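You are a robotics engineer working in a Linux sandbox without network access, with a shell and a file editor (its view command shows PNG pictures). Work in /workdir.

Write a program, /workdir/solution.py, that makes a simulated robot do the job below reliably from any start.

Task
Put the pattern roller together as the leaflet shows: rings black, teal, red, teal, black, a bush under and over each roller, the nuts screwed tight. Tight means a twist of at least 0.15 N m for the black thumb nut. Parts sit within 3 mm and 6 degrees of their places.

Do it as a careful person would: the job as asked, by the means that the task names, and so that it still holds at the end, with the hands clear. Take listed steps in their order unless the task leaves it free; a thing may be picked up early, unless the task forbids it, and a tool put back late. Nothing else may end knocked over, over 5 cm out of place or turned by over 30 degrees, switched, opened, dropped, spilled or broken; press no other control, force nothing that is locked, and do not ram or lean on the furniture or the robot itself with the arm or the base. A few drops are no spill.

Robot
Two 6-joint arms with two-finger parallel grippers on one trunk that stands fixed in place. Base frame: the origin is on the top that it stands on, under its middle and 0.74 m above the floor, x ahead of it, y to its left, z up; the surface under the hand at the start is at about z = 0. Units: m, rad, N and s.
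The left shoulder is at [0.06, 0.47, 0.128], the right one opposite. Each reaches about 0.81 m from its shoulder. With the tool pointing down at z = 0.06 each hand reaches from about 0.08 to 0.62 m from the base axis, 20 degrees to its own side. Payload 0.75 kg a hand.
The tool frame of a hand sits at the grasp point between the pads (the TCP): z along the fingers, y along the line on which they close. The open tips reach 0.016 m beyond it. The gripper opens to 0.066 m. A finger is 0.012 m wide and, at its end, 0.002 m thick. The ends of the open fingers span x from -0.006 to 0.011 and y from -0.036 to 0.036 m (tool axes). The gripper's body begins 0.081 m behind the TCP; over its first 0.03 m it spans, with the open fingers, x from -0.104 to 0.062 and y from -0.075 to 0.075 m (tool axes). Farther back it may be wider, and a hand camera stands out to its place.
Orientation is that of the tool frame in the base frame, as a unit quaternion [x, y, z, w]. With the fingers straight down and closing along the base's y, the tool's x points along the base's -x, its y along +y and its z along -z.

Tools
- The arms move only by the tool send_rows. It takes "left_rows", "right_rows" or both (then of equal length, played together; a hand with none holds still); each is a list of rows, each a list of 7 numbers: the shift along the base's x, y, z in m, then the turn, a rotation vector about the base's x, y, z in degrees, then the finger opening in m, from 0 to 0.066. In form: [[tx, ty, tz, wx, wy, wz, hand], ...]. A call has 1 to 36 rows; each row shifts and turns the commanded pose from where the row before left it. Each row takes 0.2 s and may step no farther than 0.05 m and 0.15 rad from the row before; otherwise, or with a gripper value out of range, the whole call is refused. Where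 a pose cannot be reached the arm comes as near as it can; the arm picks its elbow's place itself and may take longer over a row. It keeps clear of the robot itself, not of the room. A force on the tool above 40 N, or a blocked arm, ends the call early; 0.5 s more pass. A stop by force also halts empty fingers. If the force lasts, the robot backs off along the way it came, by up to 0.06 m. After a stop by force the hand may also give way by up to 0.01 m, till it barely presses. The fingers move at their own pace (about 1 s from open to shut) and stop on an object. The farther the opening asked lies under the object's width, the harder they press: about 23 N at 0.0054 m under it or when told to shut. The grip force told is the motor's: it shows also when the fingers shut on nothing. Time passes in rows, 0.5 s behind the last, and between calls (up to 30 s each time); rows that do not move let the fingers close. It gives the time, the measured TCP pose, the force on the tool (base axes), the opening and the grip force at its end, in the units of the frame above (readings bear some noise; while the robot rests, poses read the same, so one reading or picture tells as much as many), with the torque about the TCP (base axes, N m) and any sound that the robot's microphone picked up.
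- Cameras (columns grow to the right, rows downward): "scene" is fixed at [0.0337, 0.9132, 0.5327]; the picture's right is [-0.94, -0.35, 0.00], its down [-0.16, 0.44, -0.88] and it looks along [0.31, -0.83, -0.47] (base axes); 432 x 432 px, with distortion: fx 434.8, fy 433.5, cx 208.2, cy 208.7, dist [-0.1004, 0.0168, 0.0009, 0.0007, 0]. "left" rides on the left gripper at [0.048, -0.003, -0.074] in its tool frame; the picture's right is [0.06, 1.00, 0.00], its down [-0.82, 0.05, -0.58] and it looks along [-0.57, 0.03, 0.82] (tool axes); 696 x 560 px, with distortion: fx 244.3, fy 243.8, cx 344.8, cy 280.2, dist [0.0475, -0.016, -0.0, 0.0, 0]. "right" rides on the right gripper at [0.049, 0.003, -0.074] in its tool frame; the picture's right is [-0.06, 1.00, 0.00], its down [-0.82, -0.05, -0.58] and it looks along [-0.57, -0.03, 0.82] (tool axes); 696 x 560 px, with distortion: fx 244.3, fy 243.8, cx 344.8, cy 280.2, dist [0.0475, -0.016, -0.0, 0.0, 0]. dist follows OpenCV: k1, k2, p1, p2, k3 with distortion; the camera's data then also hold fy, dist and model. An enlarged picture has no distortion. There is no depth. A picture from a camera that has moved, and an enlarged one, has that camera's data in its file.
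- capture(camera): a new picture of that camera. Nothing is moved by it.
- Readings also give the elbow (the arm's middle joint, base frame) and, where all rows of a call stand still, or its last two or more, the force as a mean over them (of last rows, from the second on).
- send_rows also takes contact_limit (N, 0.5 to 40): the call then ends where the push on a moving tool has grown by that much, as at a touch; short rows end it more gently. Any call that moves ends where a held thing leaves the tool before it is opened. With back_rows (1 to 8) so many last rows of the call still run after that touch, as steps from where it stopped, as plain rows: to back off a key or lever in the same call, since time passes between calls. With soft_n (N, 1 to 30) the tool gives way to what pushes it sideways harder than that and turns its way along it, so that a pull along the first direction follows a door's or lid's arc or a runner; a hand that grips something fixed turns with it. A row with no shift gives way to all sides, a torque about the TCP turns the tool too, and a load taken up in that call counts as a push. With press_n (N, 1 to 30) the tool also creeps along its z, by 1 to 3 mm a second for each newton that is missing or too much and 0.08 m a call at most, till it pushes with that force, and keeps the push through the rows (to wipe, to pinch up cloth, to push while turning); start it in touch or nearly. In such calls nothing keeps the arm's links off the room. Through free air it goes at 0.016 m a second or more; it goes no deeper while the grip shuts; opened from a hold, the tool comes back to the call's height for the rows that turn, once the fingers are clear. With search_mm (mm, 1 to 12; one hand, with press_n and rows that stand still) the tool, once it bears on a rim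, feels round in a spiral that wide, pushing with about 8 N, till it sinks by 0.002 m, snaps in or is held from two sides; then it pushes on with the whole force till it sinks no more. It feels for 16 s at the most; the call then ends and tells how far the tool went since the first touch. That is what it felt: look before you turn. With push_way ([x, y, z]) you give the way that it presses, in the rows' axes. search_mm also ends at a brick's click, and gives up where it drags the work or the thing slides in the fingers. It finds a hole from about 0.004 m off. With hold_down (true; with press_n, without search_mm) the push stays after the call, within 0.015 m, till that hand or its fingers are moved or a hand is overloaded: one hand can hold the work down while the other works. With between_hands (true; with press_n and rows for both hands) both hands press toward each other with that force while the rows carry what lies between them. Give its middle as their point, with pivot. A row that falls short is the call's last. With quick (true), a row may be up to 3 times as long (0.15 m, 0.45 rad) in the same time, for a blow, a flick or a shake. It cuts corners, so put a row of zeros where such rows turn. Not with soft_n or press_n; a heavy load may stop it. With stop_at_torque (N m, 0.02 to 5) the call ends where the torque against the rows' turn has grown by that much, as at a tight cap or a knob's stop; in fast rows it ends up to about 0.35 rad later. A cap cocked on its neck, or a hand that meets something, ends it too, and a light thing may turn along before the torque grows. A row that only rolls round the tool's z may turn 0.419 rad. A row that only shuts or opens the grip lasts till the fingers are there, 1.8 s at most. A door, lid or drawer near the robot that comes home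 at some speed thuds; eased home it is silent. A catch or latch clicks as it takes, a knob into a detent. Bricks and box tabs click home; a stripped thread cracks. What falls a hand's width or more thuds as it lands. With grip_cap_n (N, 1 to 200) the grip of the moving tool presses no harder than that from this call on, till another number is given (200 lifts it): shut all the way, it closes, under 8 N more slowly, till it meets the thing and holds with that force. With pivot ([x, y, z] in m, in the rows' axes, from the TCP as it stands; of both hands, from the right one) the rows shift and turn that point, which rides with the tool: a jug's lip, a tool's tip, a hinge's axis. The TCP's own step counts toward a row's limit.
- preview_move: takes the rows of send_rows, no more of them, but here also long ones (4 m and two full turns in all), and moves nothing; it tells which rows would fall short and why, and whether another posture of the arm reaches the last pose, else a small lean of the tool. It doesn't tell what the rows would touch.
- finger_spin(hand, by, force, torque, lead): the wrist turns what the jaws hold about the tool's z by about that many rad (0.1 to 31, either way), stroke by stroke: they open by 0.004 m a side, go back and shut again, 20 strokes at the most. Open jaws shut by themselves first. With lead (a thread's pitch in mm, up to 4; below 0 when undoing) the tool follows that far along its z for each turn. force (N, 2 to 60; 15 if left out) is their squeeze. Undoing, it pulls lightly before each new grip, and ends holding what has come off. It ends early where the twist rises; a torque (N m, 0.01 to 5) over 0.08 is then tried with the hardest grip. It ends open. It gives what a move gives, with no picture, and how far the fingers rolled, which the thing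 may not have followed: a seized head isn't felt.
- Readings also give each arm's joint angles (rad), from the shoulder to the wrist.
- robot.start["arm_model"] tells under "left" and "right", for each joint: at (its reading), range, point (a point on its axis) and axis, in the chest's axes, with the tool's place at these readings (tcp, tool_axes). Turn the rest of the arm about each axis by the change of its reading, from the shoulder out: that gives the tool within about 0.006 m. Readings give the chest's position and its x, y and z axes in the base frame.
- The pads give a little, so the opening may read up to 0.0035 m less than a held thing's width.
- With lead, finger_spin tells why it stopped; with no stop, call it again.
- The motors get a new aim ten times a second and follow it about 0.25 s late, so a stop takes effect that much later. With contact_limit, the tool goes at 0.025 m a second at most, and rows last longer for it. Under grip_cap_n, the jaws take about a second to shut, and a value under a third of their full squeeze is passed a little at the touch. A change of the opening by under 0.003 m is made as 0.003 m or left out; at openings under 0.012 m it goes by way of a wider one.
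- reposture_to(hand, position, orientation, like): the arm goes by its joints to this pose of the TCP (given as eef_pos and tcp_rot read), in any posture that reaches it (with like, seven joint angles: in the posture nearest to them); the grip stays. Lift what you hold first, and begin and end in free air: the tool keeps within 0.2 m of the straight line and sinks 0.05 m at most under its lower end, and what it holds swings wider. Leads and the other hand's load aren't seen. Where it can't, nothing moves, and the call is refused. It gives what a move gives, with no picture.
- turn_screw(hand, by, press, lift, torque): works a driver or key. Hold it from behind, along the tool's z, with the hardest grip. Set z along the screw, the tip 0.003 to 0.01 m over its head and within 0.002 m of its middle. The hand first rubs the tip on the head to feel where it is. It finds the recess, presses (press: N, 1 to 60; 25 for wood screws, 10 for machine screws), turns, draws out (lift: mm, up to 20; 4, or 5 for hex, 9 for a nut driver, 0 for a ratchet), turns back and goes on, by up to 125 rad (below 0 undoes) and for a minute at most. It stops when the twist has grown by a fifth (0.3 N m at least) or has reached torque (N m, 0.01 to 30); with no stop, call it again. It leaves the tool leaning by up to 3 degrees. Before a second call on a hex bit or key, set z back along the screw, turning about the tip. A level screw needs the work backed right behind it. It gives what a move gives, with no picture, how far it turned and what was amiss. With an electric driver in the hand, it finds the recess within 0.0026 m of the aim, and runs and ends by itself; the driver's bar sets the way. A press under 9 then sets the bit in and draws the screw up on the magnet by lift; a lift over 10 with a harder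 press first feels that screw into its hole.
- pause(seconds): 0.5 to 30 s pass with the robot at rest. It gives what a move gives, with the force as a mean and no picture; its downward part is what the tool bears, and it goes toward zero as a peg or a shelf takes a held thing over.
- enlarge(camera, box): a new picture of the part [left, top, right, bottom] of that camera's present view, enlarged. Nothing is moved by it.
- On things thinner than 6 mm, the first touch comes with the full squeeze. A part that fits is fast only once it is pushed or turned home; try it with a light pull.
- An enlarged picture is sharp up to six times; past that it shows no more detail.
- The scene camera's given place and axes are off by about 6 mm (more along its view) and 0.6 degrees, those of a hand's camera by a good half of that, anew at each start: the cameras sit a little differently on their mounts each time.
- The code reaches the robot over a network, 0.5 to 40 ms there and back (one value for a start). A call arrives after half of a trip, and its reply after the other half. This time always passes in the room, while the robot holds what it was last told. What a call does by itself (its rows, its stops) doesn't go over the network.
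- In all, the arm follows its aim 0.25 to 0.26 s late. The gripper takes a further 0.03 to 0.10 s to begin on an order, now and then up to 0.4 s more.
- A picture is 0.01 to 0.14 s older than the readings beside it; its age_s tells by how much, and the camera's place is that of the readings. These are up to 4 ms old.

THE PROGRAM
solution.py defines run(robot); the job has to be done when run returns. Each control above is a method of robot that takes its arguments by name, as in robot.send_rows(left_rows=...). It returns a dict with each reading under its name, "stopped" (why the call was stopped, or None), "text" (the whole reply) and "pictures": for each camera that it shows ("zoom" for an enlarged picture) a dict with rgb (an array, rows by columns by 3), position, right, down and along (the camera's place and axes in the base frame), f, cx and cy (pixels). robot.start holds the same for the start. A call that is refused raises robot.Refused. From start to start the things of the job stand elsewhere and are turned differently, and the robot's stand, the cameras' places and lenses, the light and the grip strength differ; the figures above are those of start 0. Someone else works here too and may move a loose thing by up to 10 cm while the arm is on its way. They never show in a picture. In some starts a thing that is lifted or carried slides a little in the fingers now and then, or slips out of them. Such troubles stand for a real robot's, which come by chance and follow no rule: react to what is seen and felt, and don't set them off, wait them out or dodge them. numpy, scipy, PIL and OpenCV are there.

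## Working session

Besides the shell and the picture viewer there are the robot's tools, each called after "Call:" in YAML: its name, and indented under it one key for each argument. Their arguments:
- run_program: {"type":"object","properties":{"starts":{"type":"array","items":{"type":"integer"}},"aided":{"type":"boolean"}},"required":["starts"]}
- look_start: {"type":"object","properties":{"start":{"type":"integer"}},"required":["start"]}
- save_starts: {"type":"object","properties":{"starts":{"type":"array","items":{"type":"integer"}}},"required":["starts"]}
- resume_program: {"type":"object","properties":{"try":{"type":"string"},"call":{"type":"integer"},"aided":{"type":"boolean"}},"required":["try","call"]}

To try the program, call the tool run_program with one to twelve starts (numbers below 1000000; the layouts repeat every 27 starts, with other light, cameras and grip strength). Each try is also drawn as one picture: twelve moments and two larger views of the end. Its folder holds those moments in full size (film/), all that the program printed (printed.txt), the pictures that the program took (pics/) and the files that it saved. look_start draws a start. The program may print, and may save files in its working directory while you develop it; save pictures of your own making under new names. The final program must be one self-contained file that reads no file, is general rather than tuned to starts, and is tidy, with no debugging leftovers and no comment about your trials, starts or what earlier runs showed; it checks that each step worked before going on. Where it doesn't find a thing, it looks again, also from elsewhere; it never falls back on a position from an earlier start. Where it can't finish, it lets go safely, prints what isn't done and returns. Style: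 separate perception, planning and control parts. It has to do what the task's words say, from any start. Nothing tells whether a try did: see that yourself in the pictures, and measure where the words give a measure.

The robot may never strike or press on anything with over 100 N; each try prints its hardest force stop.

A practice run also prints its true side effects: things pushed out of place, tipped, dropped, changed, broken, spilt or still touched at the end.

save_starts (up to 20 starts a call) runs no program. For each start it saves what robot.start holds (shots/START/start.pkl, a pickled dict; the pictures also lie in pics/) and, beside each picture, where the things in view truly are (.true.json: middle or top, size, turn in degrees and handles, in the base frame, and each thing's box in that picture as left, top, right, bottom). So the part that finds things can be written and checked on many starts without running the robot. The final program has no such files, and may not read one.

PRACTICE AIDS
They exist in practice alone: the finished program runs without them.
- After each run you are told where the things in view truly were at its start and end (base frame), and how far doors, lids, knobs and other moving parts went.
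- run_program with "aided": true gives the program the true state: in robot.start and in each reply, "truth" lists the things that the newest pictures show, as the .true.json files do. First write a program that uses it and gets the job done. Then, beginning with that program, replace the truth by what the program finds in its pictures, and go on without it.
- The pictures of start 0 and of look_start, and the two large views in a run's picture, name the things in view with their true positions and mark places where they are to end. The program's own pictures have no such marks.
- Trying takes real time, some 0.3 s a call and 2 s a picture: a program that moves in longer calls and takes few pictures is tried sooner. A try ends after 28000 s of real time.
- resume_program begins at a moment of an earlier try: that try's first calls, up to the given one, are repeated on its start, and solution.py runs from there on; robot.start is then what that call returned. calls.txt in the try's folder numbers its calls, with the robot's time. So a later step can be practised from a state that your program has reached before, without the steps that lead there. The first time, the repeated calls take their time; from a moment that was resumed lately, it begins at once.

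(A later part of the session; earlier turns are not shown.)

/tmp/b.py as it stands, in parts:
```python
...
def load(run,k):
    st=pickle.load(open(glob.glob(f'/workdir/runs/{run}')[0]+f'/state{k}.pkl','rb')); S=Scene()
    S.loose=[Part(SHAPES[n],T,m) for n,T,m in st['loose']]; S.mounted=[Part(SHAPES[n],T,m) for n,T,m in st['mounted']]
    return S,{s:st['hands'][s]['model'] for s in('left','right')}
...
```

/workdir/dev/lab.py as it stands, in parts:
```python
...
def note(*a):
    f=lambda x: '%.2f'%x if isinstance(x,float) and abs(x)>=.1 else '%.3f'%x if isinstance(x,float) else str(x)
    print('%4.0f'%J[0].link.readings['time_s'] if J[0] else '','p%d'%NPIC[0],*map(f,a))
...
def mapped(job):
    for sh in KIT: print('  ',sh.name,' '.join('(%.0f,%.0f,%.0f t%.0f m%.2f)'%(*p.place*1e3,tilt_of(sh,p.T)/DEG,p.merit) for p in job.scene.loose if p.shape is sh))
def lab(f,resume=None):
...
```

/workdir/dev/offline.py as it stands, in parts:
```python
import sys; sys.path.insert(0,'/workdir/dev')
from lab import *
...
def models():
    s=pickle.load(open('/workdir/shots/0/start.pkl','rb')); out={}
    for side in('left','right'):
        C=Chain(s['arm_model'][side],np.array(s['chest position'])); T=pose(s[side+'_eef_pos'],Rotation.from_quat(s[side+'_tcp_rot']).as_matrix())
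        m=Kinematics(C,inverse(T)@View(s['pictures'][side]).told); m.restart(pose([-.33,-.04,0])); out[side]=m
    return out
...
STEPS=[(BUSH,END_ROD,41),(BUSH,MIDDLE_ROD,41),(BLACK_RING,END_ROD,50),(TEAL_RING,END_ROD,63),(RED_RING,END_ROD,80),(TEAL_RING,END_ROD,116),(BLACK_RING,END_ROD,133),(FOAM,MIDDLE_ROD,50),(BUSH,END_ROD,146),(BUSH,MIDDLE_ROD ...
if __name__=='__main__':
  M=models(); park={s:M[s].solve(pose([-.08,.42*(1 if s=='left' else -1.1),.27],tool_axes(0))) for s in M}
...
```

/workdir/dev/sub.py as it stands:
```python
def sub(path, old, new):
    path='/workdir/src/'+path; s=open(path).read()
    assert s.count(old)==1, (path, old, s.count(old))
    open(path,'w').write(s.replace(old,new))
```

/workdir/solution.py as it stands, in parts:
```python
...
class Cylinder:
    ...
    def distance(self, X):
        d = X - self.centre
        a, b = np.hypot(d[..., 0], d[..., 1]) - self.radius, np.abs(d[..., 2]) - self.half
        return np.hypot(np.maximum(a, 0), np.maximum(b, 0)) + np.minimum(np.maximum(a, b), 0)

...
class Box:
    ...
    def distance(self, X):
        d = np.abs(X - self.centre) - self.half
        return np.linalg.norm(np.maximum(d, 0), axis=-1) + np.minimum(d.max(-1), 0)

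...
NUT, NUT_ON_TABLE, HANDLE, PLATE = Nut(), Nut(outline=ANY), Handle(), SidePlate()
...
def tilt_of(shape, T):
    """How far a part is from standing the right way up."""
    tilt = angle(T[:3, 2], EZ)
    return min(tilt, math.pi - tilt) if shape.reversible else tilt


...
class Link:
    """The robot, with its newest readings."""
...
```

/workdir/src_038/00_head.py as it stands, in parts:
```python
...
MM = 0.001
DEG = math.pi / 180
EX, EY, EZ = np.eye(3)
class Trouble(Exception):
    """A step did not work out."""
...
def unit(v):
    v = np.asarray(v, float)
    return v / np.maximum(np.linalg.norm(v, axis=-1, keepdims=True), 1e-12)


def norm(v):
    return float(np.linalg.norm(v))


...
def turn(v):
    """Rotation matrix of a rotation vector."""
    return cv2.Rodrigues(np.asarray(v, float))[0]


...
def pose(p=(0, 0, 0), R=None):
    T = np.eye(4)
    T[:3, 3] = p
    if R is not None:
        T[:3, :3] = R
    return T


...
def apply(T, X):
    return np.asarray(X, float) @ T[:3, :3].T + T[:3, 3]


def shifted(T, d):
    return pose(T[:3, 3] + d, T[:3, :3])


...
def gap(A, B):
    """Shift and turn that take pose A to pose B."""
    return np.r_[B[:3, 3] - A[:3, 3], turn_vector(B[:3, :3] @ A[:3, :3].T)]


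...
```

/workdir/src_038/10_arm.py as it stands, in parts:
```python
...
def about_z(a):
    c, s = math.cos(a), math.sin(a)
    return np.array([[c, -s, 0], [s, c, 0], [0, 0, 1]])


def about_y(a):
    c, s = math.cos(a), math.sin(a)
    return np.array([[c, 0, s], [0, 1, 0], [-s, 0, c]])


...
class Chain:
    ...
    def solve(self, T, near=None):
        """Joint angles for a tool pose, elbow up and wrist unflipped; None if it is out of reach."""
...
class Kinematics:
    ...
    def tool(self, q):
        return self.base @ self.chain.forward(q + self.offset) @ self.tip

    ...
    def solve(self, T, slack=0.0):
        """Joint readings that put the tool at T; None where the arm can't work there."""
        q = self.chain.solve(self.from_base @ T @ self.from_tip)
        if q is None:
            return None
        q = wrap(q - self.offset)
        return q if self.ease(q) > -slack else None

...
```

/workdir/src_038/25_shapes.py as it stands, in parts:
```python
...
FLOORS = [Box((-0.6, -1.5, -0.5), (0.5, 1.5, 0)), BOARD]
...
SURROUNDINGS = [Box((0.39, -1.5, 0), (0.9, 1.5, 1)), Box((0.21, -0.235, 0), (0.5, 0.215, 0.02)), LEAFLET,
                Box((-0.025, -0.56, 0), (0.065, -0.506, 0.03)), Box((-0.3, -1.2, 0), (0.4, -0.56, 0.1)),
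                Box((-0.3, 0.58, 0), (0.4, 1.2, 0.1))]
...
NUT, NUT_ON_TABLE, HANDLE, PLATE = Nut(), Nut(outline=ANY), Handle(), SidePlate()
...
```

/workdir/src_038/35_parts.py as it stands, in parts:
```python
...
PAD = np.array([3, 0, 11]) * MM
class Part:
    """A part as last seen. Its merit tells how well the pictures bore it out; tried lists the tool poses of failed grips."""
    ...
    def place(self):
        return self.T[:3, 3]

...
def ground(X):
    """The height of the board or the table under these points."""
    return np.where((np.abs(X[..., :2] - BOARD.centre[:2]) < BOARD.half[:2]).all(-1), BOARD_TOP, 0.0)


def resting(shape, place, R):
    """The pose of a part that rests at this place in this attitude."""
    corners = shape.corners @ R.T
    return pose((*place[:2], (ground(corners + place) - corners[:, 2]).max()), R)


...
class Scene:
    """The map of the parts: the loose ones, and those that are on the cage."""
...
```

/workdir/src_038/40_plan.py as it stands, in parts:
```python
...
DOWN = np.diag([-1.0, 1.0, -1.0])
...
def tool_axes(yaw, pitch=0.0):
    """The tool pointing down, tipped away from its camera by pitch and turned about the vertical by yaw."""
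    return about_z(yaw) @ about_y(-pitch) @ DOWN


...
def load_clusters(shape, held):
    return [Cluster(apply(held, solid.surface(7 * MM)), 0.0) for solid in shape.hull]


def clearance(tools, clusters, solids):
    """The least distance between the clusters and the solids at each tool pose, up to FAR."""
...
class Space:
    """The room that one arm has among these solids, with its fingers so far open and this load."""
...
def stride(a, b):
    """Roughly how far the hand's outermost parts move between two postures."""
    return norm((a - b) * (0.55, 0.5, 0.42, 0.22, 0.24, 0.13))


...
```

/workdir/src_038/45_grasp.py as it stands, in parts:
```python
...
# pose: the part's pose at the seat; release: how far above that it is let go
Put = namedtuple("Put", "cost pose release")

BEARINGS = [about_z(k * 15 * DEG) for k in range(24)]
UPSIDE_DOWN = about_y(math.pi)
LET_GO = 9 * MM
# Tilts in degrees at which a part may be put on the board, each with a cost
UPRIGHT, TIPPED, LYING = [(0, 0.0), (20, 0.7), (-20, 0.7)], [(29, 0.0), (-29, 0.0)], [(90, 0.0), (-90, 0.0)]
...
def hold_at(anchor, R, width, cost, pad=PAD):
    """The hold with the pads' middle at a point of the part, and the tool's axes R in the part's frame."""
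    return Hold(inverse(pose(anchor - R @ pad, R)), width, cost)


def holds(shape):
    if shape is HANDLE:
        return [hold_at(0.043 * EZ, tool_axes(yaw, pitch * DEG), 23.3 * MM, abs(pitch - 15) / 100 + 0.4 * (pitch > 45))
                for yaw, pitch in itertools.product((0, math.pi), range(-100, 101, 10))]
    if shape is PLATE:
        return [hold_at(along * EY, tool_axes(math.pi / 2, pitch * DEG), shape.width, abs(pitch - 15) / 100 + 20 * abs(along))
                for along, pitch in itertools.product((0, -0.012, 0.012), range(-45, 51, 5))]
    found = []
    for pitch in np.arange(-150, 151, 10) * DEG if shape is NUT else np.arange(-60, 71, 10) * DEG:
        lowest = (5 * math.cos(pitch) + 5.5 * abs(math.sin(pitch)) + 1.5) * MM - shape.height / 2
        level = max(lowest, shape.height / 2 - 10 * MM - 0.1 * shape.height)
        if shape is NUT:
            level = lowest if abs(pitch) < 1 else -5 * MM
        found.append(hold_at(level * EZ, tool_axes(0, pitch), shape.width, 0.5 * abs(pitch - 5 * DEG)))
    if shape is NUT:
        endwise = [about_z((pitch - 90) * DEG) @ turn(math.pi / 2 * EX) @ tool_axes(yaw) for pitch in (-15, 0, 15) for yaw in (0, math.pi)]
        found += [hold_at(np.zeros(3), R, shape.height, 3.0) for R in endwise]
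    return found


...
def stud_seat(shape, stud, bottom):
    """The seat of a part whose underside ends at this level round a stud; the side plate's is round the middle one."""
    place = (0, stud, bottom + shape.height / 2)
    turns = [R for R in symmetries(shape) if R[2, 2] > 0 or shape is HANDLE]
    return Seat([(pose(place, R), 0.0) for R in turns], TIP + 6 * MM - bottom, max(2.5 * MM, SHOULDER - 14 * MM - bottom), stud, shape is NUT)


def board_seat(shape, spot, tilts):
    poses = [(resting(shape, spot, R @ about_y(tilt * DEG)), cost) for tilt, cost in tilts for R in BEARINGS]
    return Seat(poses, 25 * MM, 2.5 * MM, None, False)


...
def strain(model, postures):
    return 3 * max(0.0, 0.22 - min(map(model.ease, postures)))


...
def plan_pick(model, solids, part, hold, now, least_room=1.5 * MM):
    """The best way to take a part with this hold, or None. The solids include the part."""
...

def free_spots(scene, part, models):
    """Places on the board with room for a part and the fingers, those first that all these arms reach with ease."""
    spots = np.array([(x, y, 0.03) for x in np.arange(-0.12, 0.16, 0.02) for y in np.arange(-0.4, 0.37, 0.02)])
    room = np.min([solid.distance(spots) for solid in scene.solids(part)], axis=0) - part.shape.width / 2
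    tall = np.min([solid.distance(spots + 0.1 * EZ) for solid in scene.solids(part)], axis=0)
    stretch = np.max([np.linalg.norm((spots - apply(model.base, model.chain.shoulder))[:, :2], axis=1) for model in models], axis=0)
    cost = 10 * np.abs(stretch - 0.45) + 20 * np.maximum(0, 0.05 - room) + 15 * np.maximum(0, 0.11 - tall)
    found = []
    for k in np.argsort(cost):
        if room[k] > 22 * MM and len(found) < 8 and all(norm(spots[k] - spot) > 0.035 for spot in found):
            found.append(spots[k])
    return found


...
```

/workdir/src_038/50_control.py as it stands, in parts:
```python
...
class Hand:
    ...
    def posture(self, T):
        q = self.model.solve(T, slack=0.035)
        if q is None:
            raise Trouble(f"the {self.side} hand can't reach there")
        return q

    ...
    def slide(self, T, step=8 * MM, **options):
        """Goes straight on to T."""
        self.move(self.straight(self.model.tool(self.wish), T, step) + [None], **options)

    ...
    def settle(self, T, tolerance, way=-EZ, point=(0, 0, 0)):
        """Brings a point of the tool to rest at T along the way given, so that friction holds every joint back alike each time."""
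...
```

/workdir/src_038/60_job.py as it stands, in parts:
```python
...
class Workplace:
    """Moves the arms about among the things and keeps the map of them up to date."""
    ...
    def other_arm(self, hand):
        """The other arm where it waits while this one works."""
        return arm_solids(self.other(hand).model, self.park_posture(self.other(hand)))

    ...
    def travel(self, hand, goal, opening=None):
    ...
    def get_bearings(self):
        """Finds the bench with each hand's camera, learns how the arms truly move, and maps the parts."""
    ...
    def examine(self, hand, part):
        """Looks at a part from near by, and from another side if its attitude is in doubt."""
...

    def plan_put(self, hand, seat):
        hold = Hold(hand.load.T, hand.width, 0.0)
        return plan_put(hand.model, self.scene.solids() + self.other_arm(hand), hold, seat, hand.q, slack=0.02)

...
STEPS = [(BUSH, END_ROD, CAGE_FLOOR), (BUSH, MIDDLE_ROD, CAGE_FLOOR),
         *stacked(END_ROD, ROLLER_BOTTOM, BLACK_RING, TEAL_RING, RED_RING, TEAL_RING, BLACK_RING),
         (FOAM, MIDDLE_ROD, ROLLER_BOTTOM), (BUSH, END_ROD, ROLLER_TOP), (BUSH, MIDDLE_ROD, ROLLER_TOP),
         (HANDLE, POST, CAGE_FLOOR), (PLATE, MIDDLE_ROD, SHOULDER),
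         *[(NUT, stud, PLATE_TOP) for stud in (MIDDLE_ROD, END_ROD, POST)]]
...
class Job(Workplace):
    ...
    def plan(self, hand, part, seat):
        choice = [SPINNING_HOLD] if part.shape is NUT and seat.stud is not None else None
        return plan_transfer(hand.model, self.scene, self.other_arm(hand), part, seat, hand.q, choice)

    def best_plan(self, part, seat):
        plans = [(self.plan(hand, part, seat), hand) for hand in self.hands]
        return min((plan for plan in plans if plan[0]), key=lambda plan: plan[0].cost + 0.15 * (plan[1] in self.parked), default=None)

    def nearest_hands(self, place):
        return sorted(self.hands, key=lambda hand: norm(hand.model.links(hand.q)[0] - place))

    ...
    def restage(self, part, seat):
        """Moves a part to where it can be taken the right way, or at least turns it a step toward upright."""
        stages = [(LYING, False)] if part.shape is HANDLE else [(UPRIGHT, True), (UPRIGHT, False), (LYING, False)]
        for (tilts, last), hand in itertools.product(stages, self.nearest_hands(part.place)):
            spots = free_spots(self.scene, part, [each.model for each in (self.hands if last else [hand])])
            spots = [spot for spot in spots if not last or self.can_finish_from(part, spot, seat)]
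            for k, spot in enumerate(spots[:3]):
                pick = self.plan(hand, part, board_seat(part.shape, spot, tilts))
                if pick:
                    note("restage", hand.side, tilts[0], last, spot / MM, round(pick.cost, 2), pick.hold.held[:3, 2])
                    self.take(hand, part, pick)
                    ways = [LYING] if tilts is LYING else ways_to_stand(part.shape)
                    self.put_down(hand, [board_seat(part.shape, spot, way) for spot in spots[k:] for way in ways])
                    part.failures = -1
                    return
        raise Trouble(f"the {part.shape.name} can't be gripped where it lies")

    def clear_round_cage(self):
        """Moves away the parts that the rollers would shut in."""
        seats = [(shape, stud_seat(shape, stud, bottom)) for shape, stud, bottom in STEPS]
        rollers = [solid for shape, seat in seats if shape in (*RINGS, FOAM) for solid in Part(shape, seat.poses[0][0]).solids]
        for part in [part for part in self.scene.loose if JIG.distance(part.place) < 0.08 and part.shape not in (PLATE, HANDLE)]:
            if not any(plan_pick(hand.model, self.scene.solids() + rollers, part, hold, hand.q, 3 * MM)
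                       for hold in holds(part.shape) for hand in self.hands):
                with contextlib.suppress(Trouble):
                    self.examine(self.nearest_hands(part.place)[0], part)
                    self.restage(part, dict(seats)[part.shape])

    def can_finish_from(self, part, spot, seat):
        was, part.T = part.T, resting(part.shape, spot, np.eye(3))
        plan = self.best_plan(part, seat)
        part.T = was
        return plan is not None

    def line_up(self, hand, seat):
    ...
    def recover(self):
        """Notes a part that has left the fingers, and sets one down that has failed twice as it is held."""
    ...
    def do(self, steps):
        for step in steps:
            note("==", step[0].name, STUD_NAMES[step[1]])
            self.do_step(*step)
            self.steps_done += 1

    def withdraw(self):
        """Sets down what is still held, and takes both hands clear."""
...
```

```bash
cd /workdir && cat dev/sub.py && python - <<'E'
import sys; sys.path.insert(0,'dev')
from sub import sub
sub('45_grasp.py','''def holds(shape):
''','''def lowest_level(shape, pitch):
    """How far above a standing part's middle the pads' middle is when the fingertips just clear the board."""
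    return (5 * math.cos(pitch) + 5.5 * abs(math.sin(pitch)) + 1.5) * MM - shape.height / 2


def holds(shape):
''')
sub('45_grasp.py','''        return [hold_at(along * EY, tool_axes(math.pi / 2, pitch * DEG), shape.width, abs(pitch - 15) / 100 + 20 * abs(along))
                for along, pitch in itertools.product((0, -0.012, 0.012), range(-45, 51, 5))]
    found = []
    for pitch in np.arange(-150, 151, 10) * DEG if shape is NUT else np.arange(-60, 71, 10) * DEG:
        lowest = (5 * math.cos(pitch) + 5.5 * abs(math.sin(pitch)) + 1.5) * MM - shape.height / 2
''','''        return [hold_at((0, along, level), tool_axes(math.pi / 2, pitch * DEG), shape.width, cost + 20 * abs(along))
                for along, pitch in itertools.product((0, -0.012, 0.012), range(-45, 51, 5))
                for level, cost in ((0, abs(pitch - 15) / 100), (lowest_level(shape, pitch * DEG) - 0.7 * MM, 1 + abs(pitch) / 40))]
    found = []
    for pitch in np.arange(-150, 151, 10) * DEG if shape is NUT else np.arange(-60, 71, 10) * DEG:
        lowest = lowest_level(shape, pitch)
''')
sub('45_grasp.py','''def free_spots(''','''def ways_out(part, solids):
    """The level shifts that a part has room for, short ones first. The side plate can only be pushed lengthwise."""
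    body, obstacles = load_clusters(part.shape, pose()), solids + FLOORS + SURROUNDINGS
    headings = [R[:, 0] for R in BEARINGS[::2]]
    if part.shape is PLATE:
        headings = [way * unit(axis * (1, 1, 0)) for axis in (part.T[:3, 1], EY) if abs(axis @ part.T[:3, 1]) > 0.85 for way in (1, -1)]
    least, found = min(0.0, clearance(part.T, body, obstacles)[0]) - 2 * MM, []
    for heading in headings:
        ways = np.arange(1, 19)[:, None] * 10 * MM * heading
        fits = (clearance([shifted(part.T, way) for way in ways], body, obstacles) > least) & (ground(part.place + ways) == ground(part.place))
        found += list(ways[np.cumprod(fits) > 0][2::3])
    return sorted(found, key=lambda way: round(norm(way), 3))


def plan_push(model, solids, part, way, now):
    """The best way to push a part along with the shut fingers, or None. The solids don't include the part."""
    space, heading, corners = Space(model, solids, 0.0), unit(way), apply(part.T, part.shape.corners)
    rear = corners[corners @ heading < (corners @ heading).min() + 1.5 * MM].mean(0)
    tip = np.r_[(rear - PUSH_GAP * heading)[:2], ground(part.place) + np.clip(rear[2] - ground(part.place) - 5 * MM, 0, 4 * MM)]
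    stroke, options = (PUSH_GAP + min(norm(way), 0.07)) * heading, []
    for lean, bearing, yaw in itertools.product((0, 15, 30, 40), BEARINGS[::2], range(0, 360, 30)):
        R = turn(lean * DEG * bearing[:, 0]) @ tool_axes(yaw * DEG)
        T = pose(tip - R @ (PAD[0], 0, 16 * MM) + (5.5 * abs(R[2, 0]) + 2 * abs(R[2, 1])) * MM * EZ, R)
        back = -PUSH_BACK * R[:, 2]
        postures = [model.solve(shifted(T, shift)) for shift in (back, back / 2, 0, stroke / 2, stroke, stroke + back)]
        if all(q is not None and np.abs(q - postures[0]).max() < 0.8 for q in postures):
            options.append((lean / 100 + strain(model, postures) + 0.1 * stride(now, postures[0]), T, postures))
    best = None
    for cost, T, postures in sorted(options, key=lambda option: option[0]):
        if best and cost >= best.cost:
            break
        room = space.room(postures, floors=False)
        if room.min() > 3 * MM and clearance([model.tool(q) for q in postures[:3]], space.clusters, part.solids).min() > 2 * MM:
            push = Push(cost + 100 * max(0.0, 10 * MM - room.min()), T, stroke)
            best = push if best is None or push.cost < best.cost else best
    return best


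def free_spots(''')
sub('45_grasp.py','''Put = namedtuple("Put", "cost pose release")
''','''Put = namedtuple("Put", "cost pose release")
# start: the tool's pose behind the part; stroke: its shift from there
Push = namedtuple("Push", "cost start stroke")
''')
sub('45_grasp.py','''LET_GO = 9 * MM
''','''LET_GO, PUSH_GAP, PUSH_BACK = 9 * MM, 13 * MM, 40 * MM
''')
sub('60_job.py','''                    part.failures = -1
                    return
        raise Trouble(f"the {part.shape.name} can't be gripped where it lies")
''','''                    part.failures = -1
                    return
        self.push_out(part)

    def can_be_gripped(self, part, solids):
        solids = solids + part.solids
        return any(plan_pick(hand.model, solids, part, hold, hand.q, 3 * MM) for hold in holds(part.shape) for hand in self.hands)

    def push_out(self, part):
        """Pushes a part toward the nearest place where there is room to grip it."""
        solids = self.scene.solids(part)
        attitude = about_z(math.atan2(-part.T[0, 1], part.T[1, 1])) if part.shape is PLATE else part.T[:3, :3]
        for way in ways_out(part, solids):
            if self.can_be_gripped(Part(part.shape, resting(part.shape, part.place + way, attitude)), solids):
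                for hand in self.nearest_hands(part.place):
                    push = plan_push(hand.model, solids + self.other_arm(hand), part, way, hand.q)
                    if push:
                        note("push", hand.side, way / MM, round(push.cost, 2), push.start[:3, 2])
                        return self.push(hand, part, push)
        raise Trouble(f"the {part.shape.name} can't be gripped where it lies")
''')
sub('60_job.py','''            if not any(plan_pick(hand.model, self.scene.solids() + rollers, part, hold, hand.q, 3 * MM)
                       for hold in holds(part.shape) for hand in self.hands):
''','''            if not self.can_be_gripped(part, self.scene.solids(part) + rollers):
''')
sub('60_job.py','''    def plan_put(self, hand, seat):
''','''    def push(self, hand, part, push):
        """Pushes a part along with the shut fingers."""
        back = -PUSH_BACK * push.start[:3, 2]
        self.travel(hand, hand.posture(shifted(push.start, back)), 0.0)
        hand.settle(shifted(push.start, back), 1.5 * MM, push.start[:3, 2], PAD)
        try:
            hand.slide(push.start)
            note("behind", gap(push.start, hand.tool)[:3] / MM)
            hand.slide(shifted(push.start, push.stroke), contact_limit=25)
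        finally:
            note("pushed", gap(shifted(push.start, push.stroke), hand.tool)[:3] / MM)
            heading = unit(push.stroke)
            part.T = shifted(part.T, max(0.0, gap(push.start, hand.tool)[:3] @ heading - PUSH_GAP + 4 * MM) * heading)
            hand.slide(shifted(hand.model.tool(hand.wish), back - 4 * MM * heading))

    def plan_put(self, hand, seat):
''')
E
cat > dev/t_plate.py <<'E'
import sys; sys.path.insert(0,'/workdir/dev')
from offline import *
from lab import STEPS
M=models()
class H:
    def __init__(s,side): s.side=side; s.model=M[side]; s.chain=s.model.chain; s.q=s.chain.solve(pose((0.25, math.copysign(0.44, s.chain.shoulder[1]), 0.28), DOWN))
class Fake(Job):
    def __init__(s): s.hands=[H('left'),H('right')]; s.parked=set(s.hands); s.scene=Scene()
    def push(s,hand,part,push): s.did=(hand.side,push); part.T=shifted(part.T,push.stroke-PUSH_GAP*unit(push.stroke))
    def take(s,*a): s.did='restage'
    def put_down(s,*a): pass
def job_at(k):
    j=Fake()
    for sh,stud,b in STEPS[:k]: j.scene.mounted.append(Part(sh,stud_seat(sh,stud,b).poses[0][0]))
    return j
if __name__=='__main__':
  cases=[(85,10,24,-25,0),(66,0,16.5,0,0),(57,0,16.5,0,0),(75,-25,16.5,0,3),(66,30,16.5,0,-6),(50,0,30,55,0),(-60,0,16.5,0,0),(-75,-30,16.5,0,10),(-90,0,16.5,0,0),(-110,0,16.5,0,20),(100,0,28.5,0,0),(110,10,28.5,0,10),(60,150,16.5,0,30),(100,-150,16.5,0,-40)]
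  for x,y,z,tilt,yaw in cases:
    j=job_at(11); part=Part(PLATE,pose(np.array([x,y,z])*MM,about_z(yaw*DEG)@about_y(tilt*DEG))); j.scene.loose.append(part); seat=stud_seat(*STEPS[11]); t0=time.time(); out=''
    for n in range(5):
        p=j.best_plan(part,seat)
        if p: out+=' PLAN %s %.1f'%(p[1].side,p[0].cost); break
        try: j.restage(part,seat)
        except Trouble as t: out+=' FAIL'; break
        if j.did=='restage': out+=' RESTAGE'; break
        out+=' push %s %s c%.1f z%s;'%(j.did[0],j.did[1].stroke/MM,j.did[1].cost,j.did[1].start[:3,2])
        if abs(part.place[1])>.11: part.T=resting(PLATE,part.place,about_z(yaw*DEG))
    print((x,y,z,tilt,yaw),out,'%.0fs'%(time.time()-t0),flush=True)
E
python dev/t_plate.py | grep -v '^ p0'
```

```text
def sub(path, old, new):
    path='/workdir/src/'+path; s=open(path).read()
    assert s.count(old)==1, (path, old, s.count(old))
    open(path,'w').write(s.replace(old,new))
(85, 10, 24, -25, 0)  push right [ 0. 43.  0.] c0.8 z[-0.1  0.2 -1. ]; push left [ 0. 43.  0.] c0.9 z[-0.1 -0.2 -1. ]; push left [ -0. -43.  -0.] c0.1 z[ 0.  0. -1.]; push left [ 0. 43.  0.] c0.9 z[-0.1 -0.2 -1. ]; push left [ -0. -43.  -0.] c0.1 z[ 0.  0. -1.]; 89s
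(66, 0, 16.5, 0, 0)  push left [ 0. 83.  0.] c1.2 z[-0.3 -0.6 -0.8]; push left [ 0. 43.  0.] c0.9 z[-0.4 -0.2 -0.9]; PLAN left 1.5 41s
(57, 0, 16.5, 0, 0)  push right [ 0. 83.  0.] c0.6 z[-0.3  0.6 -0.8]; push left [ 0. 43.  0.] c0.5 z[-0.4 -0.2 -0.9]; PLAN left 1.6 43s
(75, -25, 16.5, 0, 3)  push right [-4.3 82.9  0. ] c0.4 z[-0.1  0.2 -1. ]; push left [-3.8 72.9  0. ] c0.9 z[-0.2 -0.4 -0.9]; PLAN left 1.4 48s
(66, 30, 16.5, 0, -6)  push right [ 7.6 72.6  0. ] c0.6 z[-0.3  0.6 -0.8]; PLAN left 1.6 22s
(50, 0, 30, 55, 0)  push right [ 0. 83.  0.] c1.1 z[-0.3  0.6 -0.8]; push left [ 0. 43.  0.] c0.8 z[-0.6 -0.3 -0.8]; push left [ 0. 43.  0.] c0.6 z[-0.6 -0.3 -0.8]; PLAN left 1.1 46s
(-60, 0, 16.5, 0, 0)  push left [ 0. 83.  0.] c0.4 z[ 0.4 -0.3 -0.9]; push left [ 0. 43.  0.] c0.4 z[ 0.4 -0.3 -0.9]; PLAN left 1.6 48s
(-75, -30, 16.5, 0, 10)  push left [-12.7  71.9   0. ] c0.3 z[ 0.3 -0.  -1. ]; PLAN left 3.1 22s
(-90, 0, 16.5, 0, 0)  push left [ 0. 43.  0.] c0.1 z[ 0.  0. -1.]; PLAN left 3.0 20s
(-110, 0, 16.5, 0, 20)  PLAN left 1.3 1s
(100, 0, 28.5, 0, 0)  PLAN right 0.3 1s
(110, 10, 28.5, 0, 10)  PLAN right 0.2 0s
(60, 150, 16.5, 0, 30)  PLAN left 1.2 0s
(100, -150, 16.5, 0, -40)  PLAN right 1.6 0s
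```

```bash
cd /workdir && python - <<'E'
import sys; sys.path.insert(0,'dev')
from sub import sub
sub('60_job.py','''        attitude = about_z(math.atan2(-part.T[0, 1], part.T[1, 1])) if part.shape is PLATE else part.T[:3, :3]
        for way in ways_out(part, solids):
            if self.can_be_gripped(Part(part.shape, resting(part.shape, part.place + way, attitude)), solids):
''','''        for way in ways_out(part, solids):
            if all(self.can_be_gripped(Part(part.shape, T), solids) for T in poses_after(part, way)):
''')
sub('45_grasp.py','''def plan_push(''','''def poses_after(part, way):
    """How a part may lie after it was pushed this way: as before, or flat if it is the side plate."""
    turns = [part.T[:3, :3]] * (part.shape is not PLATE or tilt_of(PLATE, part.T) < 35 * DEG)
    turns += [about_z(math.atan2(-part.T[0, 1], part.T[1, 1]))] * (part.shape is PLATE)
    return [resting(part.shape, part.place + way, R) for R in turns]


def plan_push(''')
sub('45_grasp.py','''(PUSH_GAP + min(norm(way), 0.07)) * heading''','''(PUSH_GAP + min(norm(way) + 0.01, 0.07)) * heading''')
E
cat > dev/drops.py <<'E'
"dev only: lets a carried part go at a random row, to practise the recovery"
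import sys; sys.path.insert(0,'/workdir/dev')
from lab import *
ARMED=[None]; WANT=[lambda part: False]; RNG=[None]; REACH=[0.02,0.14]
_take=Workplace.take
def take(s,hand,part,pick):
    _take(s,hand,part,pick)
    ARMED[0]=[hand,RNG[0].uniform(*REACH),0.0] if WANT[0](part) else None
Workplace.take=take
_call=Link.call
def call(s,name,**a):
    if name=='send_rows' and ARMED[0] and ARMED[0][0].load:
        hand,far,gone=ARMED[0]; key=hand.side+'_rows'
        if key in a:
            rows=[list(r) for r in a[key]]; d=gone+np.cumsum([norm(r[:3]) for r in rows]); k=np.flatnonzero(d>far)
            if len(k):
                k=k[0]; ARMED[0]=None; rows=rows[:k+2]
                for r in rows[k:]: r[6]=min(.066,hand.held_width+.012)
                rows[-1][:6]=[.5*x for x in rows[-1][:6]]
                _call(s,name,**{key:rows+[[0]*6+[rows[-1][6]]]}); reply=dict(_call(s,name,**{key:[[0]*7]}))
                note('DROP',hand.load.shape.name,far,hand.tool[:3,3]/MM,hand.width/MM)
                reply['stopped']=s.readings['stopped']='test drop'; return reply
            ARMED[0][2]=d[-1]
    return _call(s,name,**a)
Link.call=call
def seed(job): RNG[0]=np.random.default_rng(int(job.link.robot.start['pictures']['left']['rgb'].astype(np.int64).sum()))
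E
cat > dev/plate_stub.py <<'E'
import sys; sys.path.insert(0,'/workdir/dev')
from drops import *
def main(job):
    seed(job); job.get_bearings(); mapped(job); left=[2]
    def want(part):
        left[0]-=part.shape is PLATE; return part.shape is PLATE and left[0]>=0
    WANT[0]=want; REACH[:]=0.03,0.22
    try:
        for part in [p for p in job.scene.loose if abs(p.place[0])<.17 and abs(p.place[1])<.2 and p.shape not in (PLATE,HANDLE,NUT)]:
            with contextlib.suppress(Trouble):
                job.examine(job.nearest_hands(part.place)[0],part)
                spots=np.array([(x,y,.03) for y in (.36,-.39,.3,-.33,.24) for x in (.1,0,-.1)]); spots=[s for s in spots if min(o.distance(s) for o in job.scene.solids())>.05]
                for spot,hand in itertools.product(spots,job.hands):
                    seat=board_seat(part.shape,spot,UPRIGHT); pick=job.plan(hand,part,seat) if spot[1]*hand.chain.shoulder[1]>0 else None
                    if pick: job.take(hand,part,pick); job.put_down(hand,[seat]); break
            job.recover()
        for sh,stud,b in STEPS[:11]: job.scene.mounted.append(Part(sh,stud_seat(sh,stud,b).poses[0][0]))
        job.do(STEPS[11:12])
    finally: job.withdraw()
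run=lab(main)
E
cp dev/plate_stub.py solution.py; python -c "import solution"; sed -i 's/cases=\[.*/cases=[(85,10,24,-25,0),(82,-15,24,-30,4),(-90,0,16.5,0,0)]/' dev/t_plate.py; python dev/t_plate.py | grep -v '^ p0'
```

```text
(85, 10, 24, -25, 0)  FAIL 30s
(82, -15, 24, -30, 4)  FAIL 28s
(-90, 0, 16.5, 0, 0)  push left [ 0. 53.  0.] c0.2 z[ 0.1 -0.2 -1. ]; PLAN left 2.7 21s
```

```bash
cd /workdir && python - <<'E'
import sys; sys.path.insert(0,'dev')
from sub import sub
sub('60_job.py','''        for way in ways_out(part, solids):
            if all(self.can_be_gripped(Part(part.shape, T), solids) for T in poses_after(part, way)):
''','''        for way in ways_out(part, solids):
            T = pose_after(part, way)
            if clearance(T, load_clusters(part.shape, pose()), solids)[0] > 0 and self.can_be_gripped(Part(part.shape, T), solids):
''')
sub('45_grasp.py','''def poses_after(part, way):
    """How a part may lie after it was pushed this way: as before, or flat if it is the side plate."""
    turns = [part.T[:3, :3]] * (part.shape is not PLATE or tilt_of(PLATE, part.T) < 35 * DEG)
    turns += [about_z(math.atan2(-part.T[0, 1], part.T[1, 1]))] * (part.shape is PLATE)
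    return [resting(part.shape, part.place + way, R) for R in turns]
''','''def pose_after(part, way):
    """How a part lies once it is pushed this way and free: as before, or flat if it is the side plate."""
    R = about_z(math.atan2(-part.T[0, 1], part.T[1, 1])) if part.shape is PLATE else part.T[:3, :3]
    return resting(part.shape, part.place + way, R)
''')
E
sed -i 's/cases=\[.*/cases=[(85,10,24,-25,0),(82,-15,24,-30,4),(165,0,24,25,0),(66,0,16.5,0,0)]/' dev/t_plate.py; python dev/t_plate.py | grep -v '^ p0'; cat solution.py | head -5
```

```text
(85, 10, 24, -25, 0)  push right [ 0. 83.  0.] c1.2 z[-0.2  0.4 -0.9]; push left [ 0. 53.  0.] c0.8 z[-0.2 -0.1 -1. ]; PLAN left 1.1 35s
(82, -15, 24, -30, 4)  push right [-5.8 82.8  0. ] c0.7 z[ 0.   0.3 -1. ]; push left [ 0. 83.  0.] c0.9 z[-0.1 -0.2 -1. ]; PLAN left 1.2 35s
(165, 0, 24, 25, 0)  push right [ 0. 83.  0.] c0.6 z[ 0.3  0.4 -0.9]; push left [ 0. 83.  0.] c0.8 z[ 0.1 -0.2 -1. ]; PLAN left 1.1 23s
(66, 0, 16.5, 0, 0)  push left [ 0. 83.  0.] c1.2 z[-0.3 -0.6 -0.8]; push left [ 0. 53.  0.] c0.9 z[-0.4 -0.2 -0.9]; PLAN left 1.3 43s
import sys; sys.path.insert(0,'/workdir/dev')
from drops import *
def main(job):
    seed(job); job.get_bearings(); mapped(job); left=[2]
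    def want(part):
```

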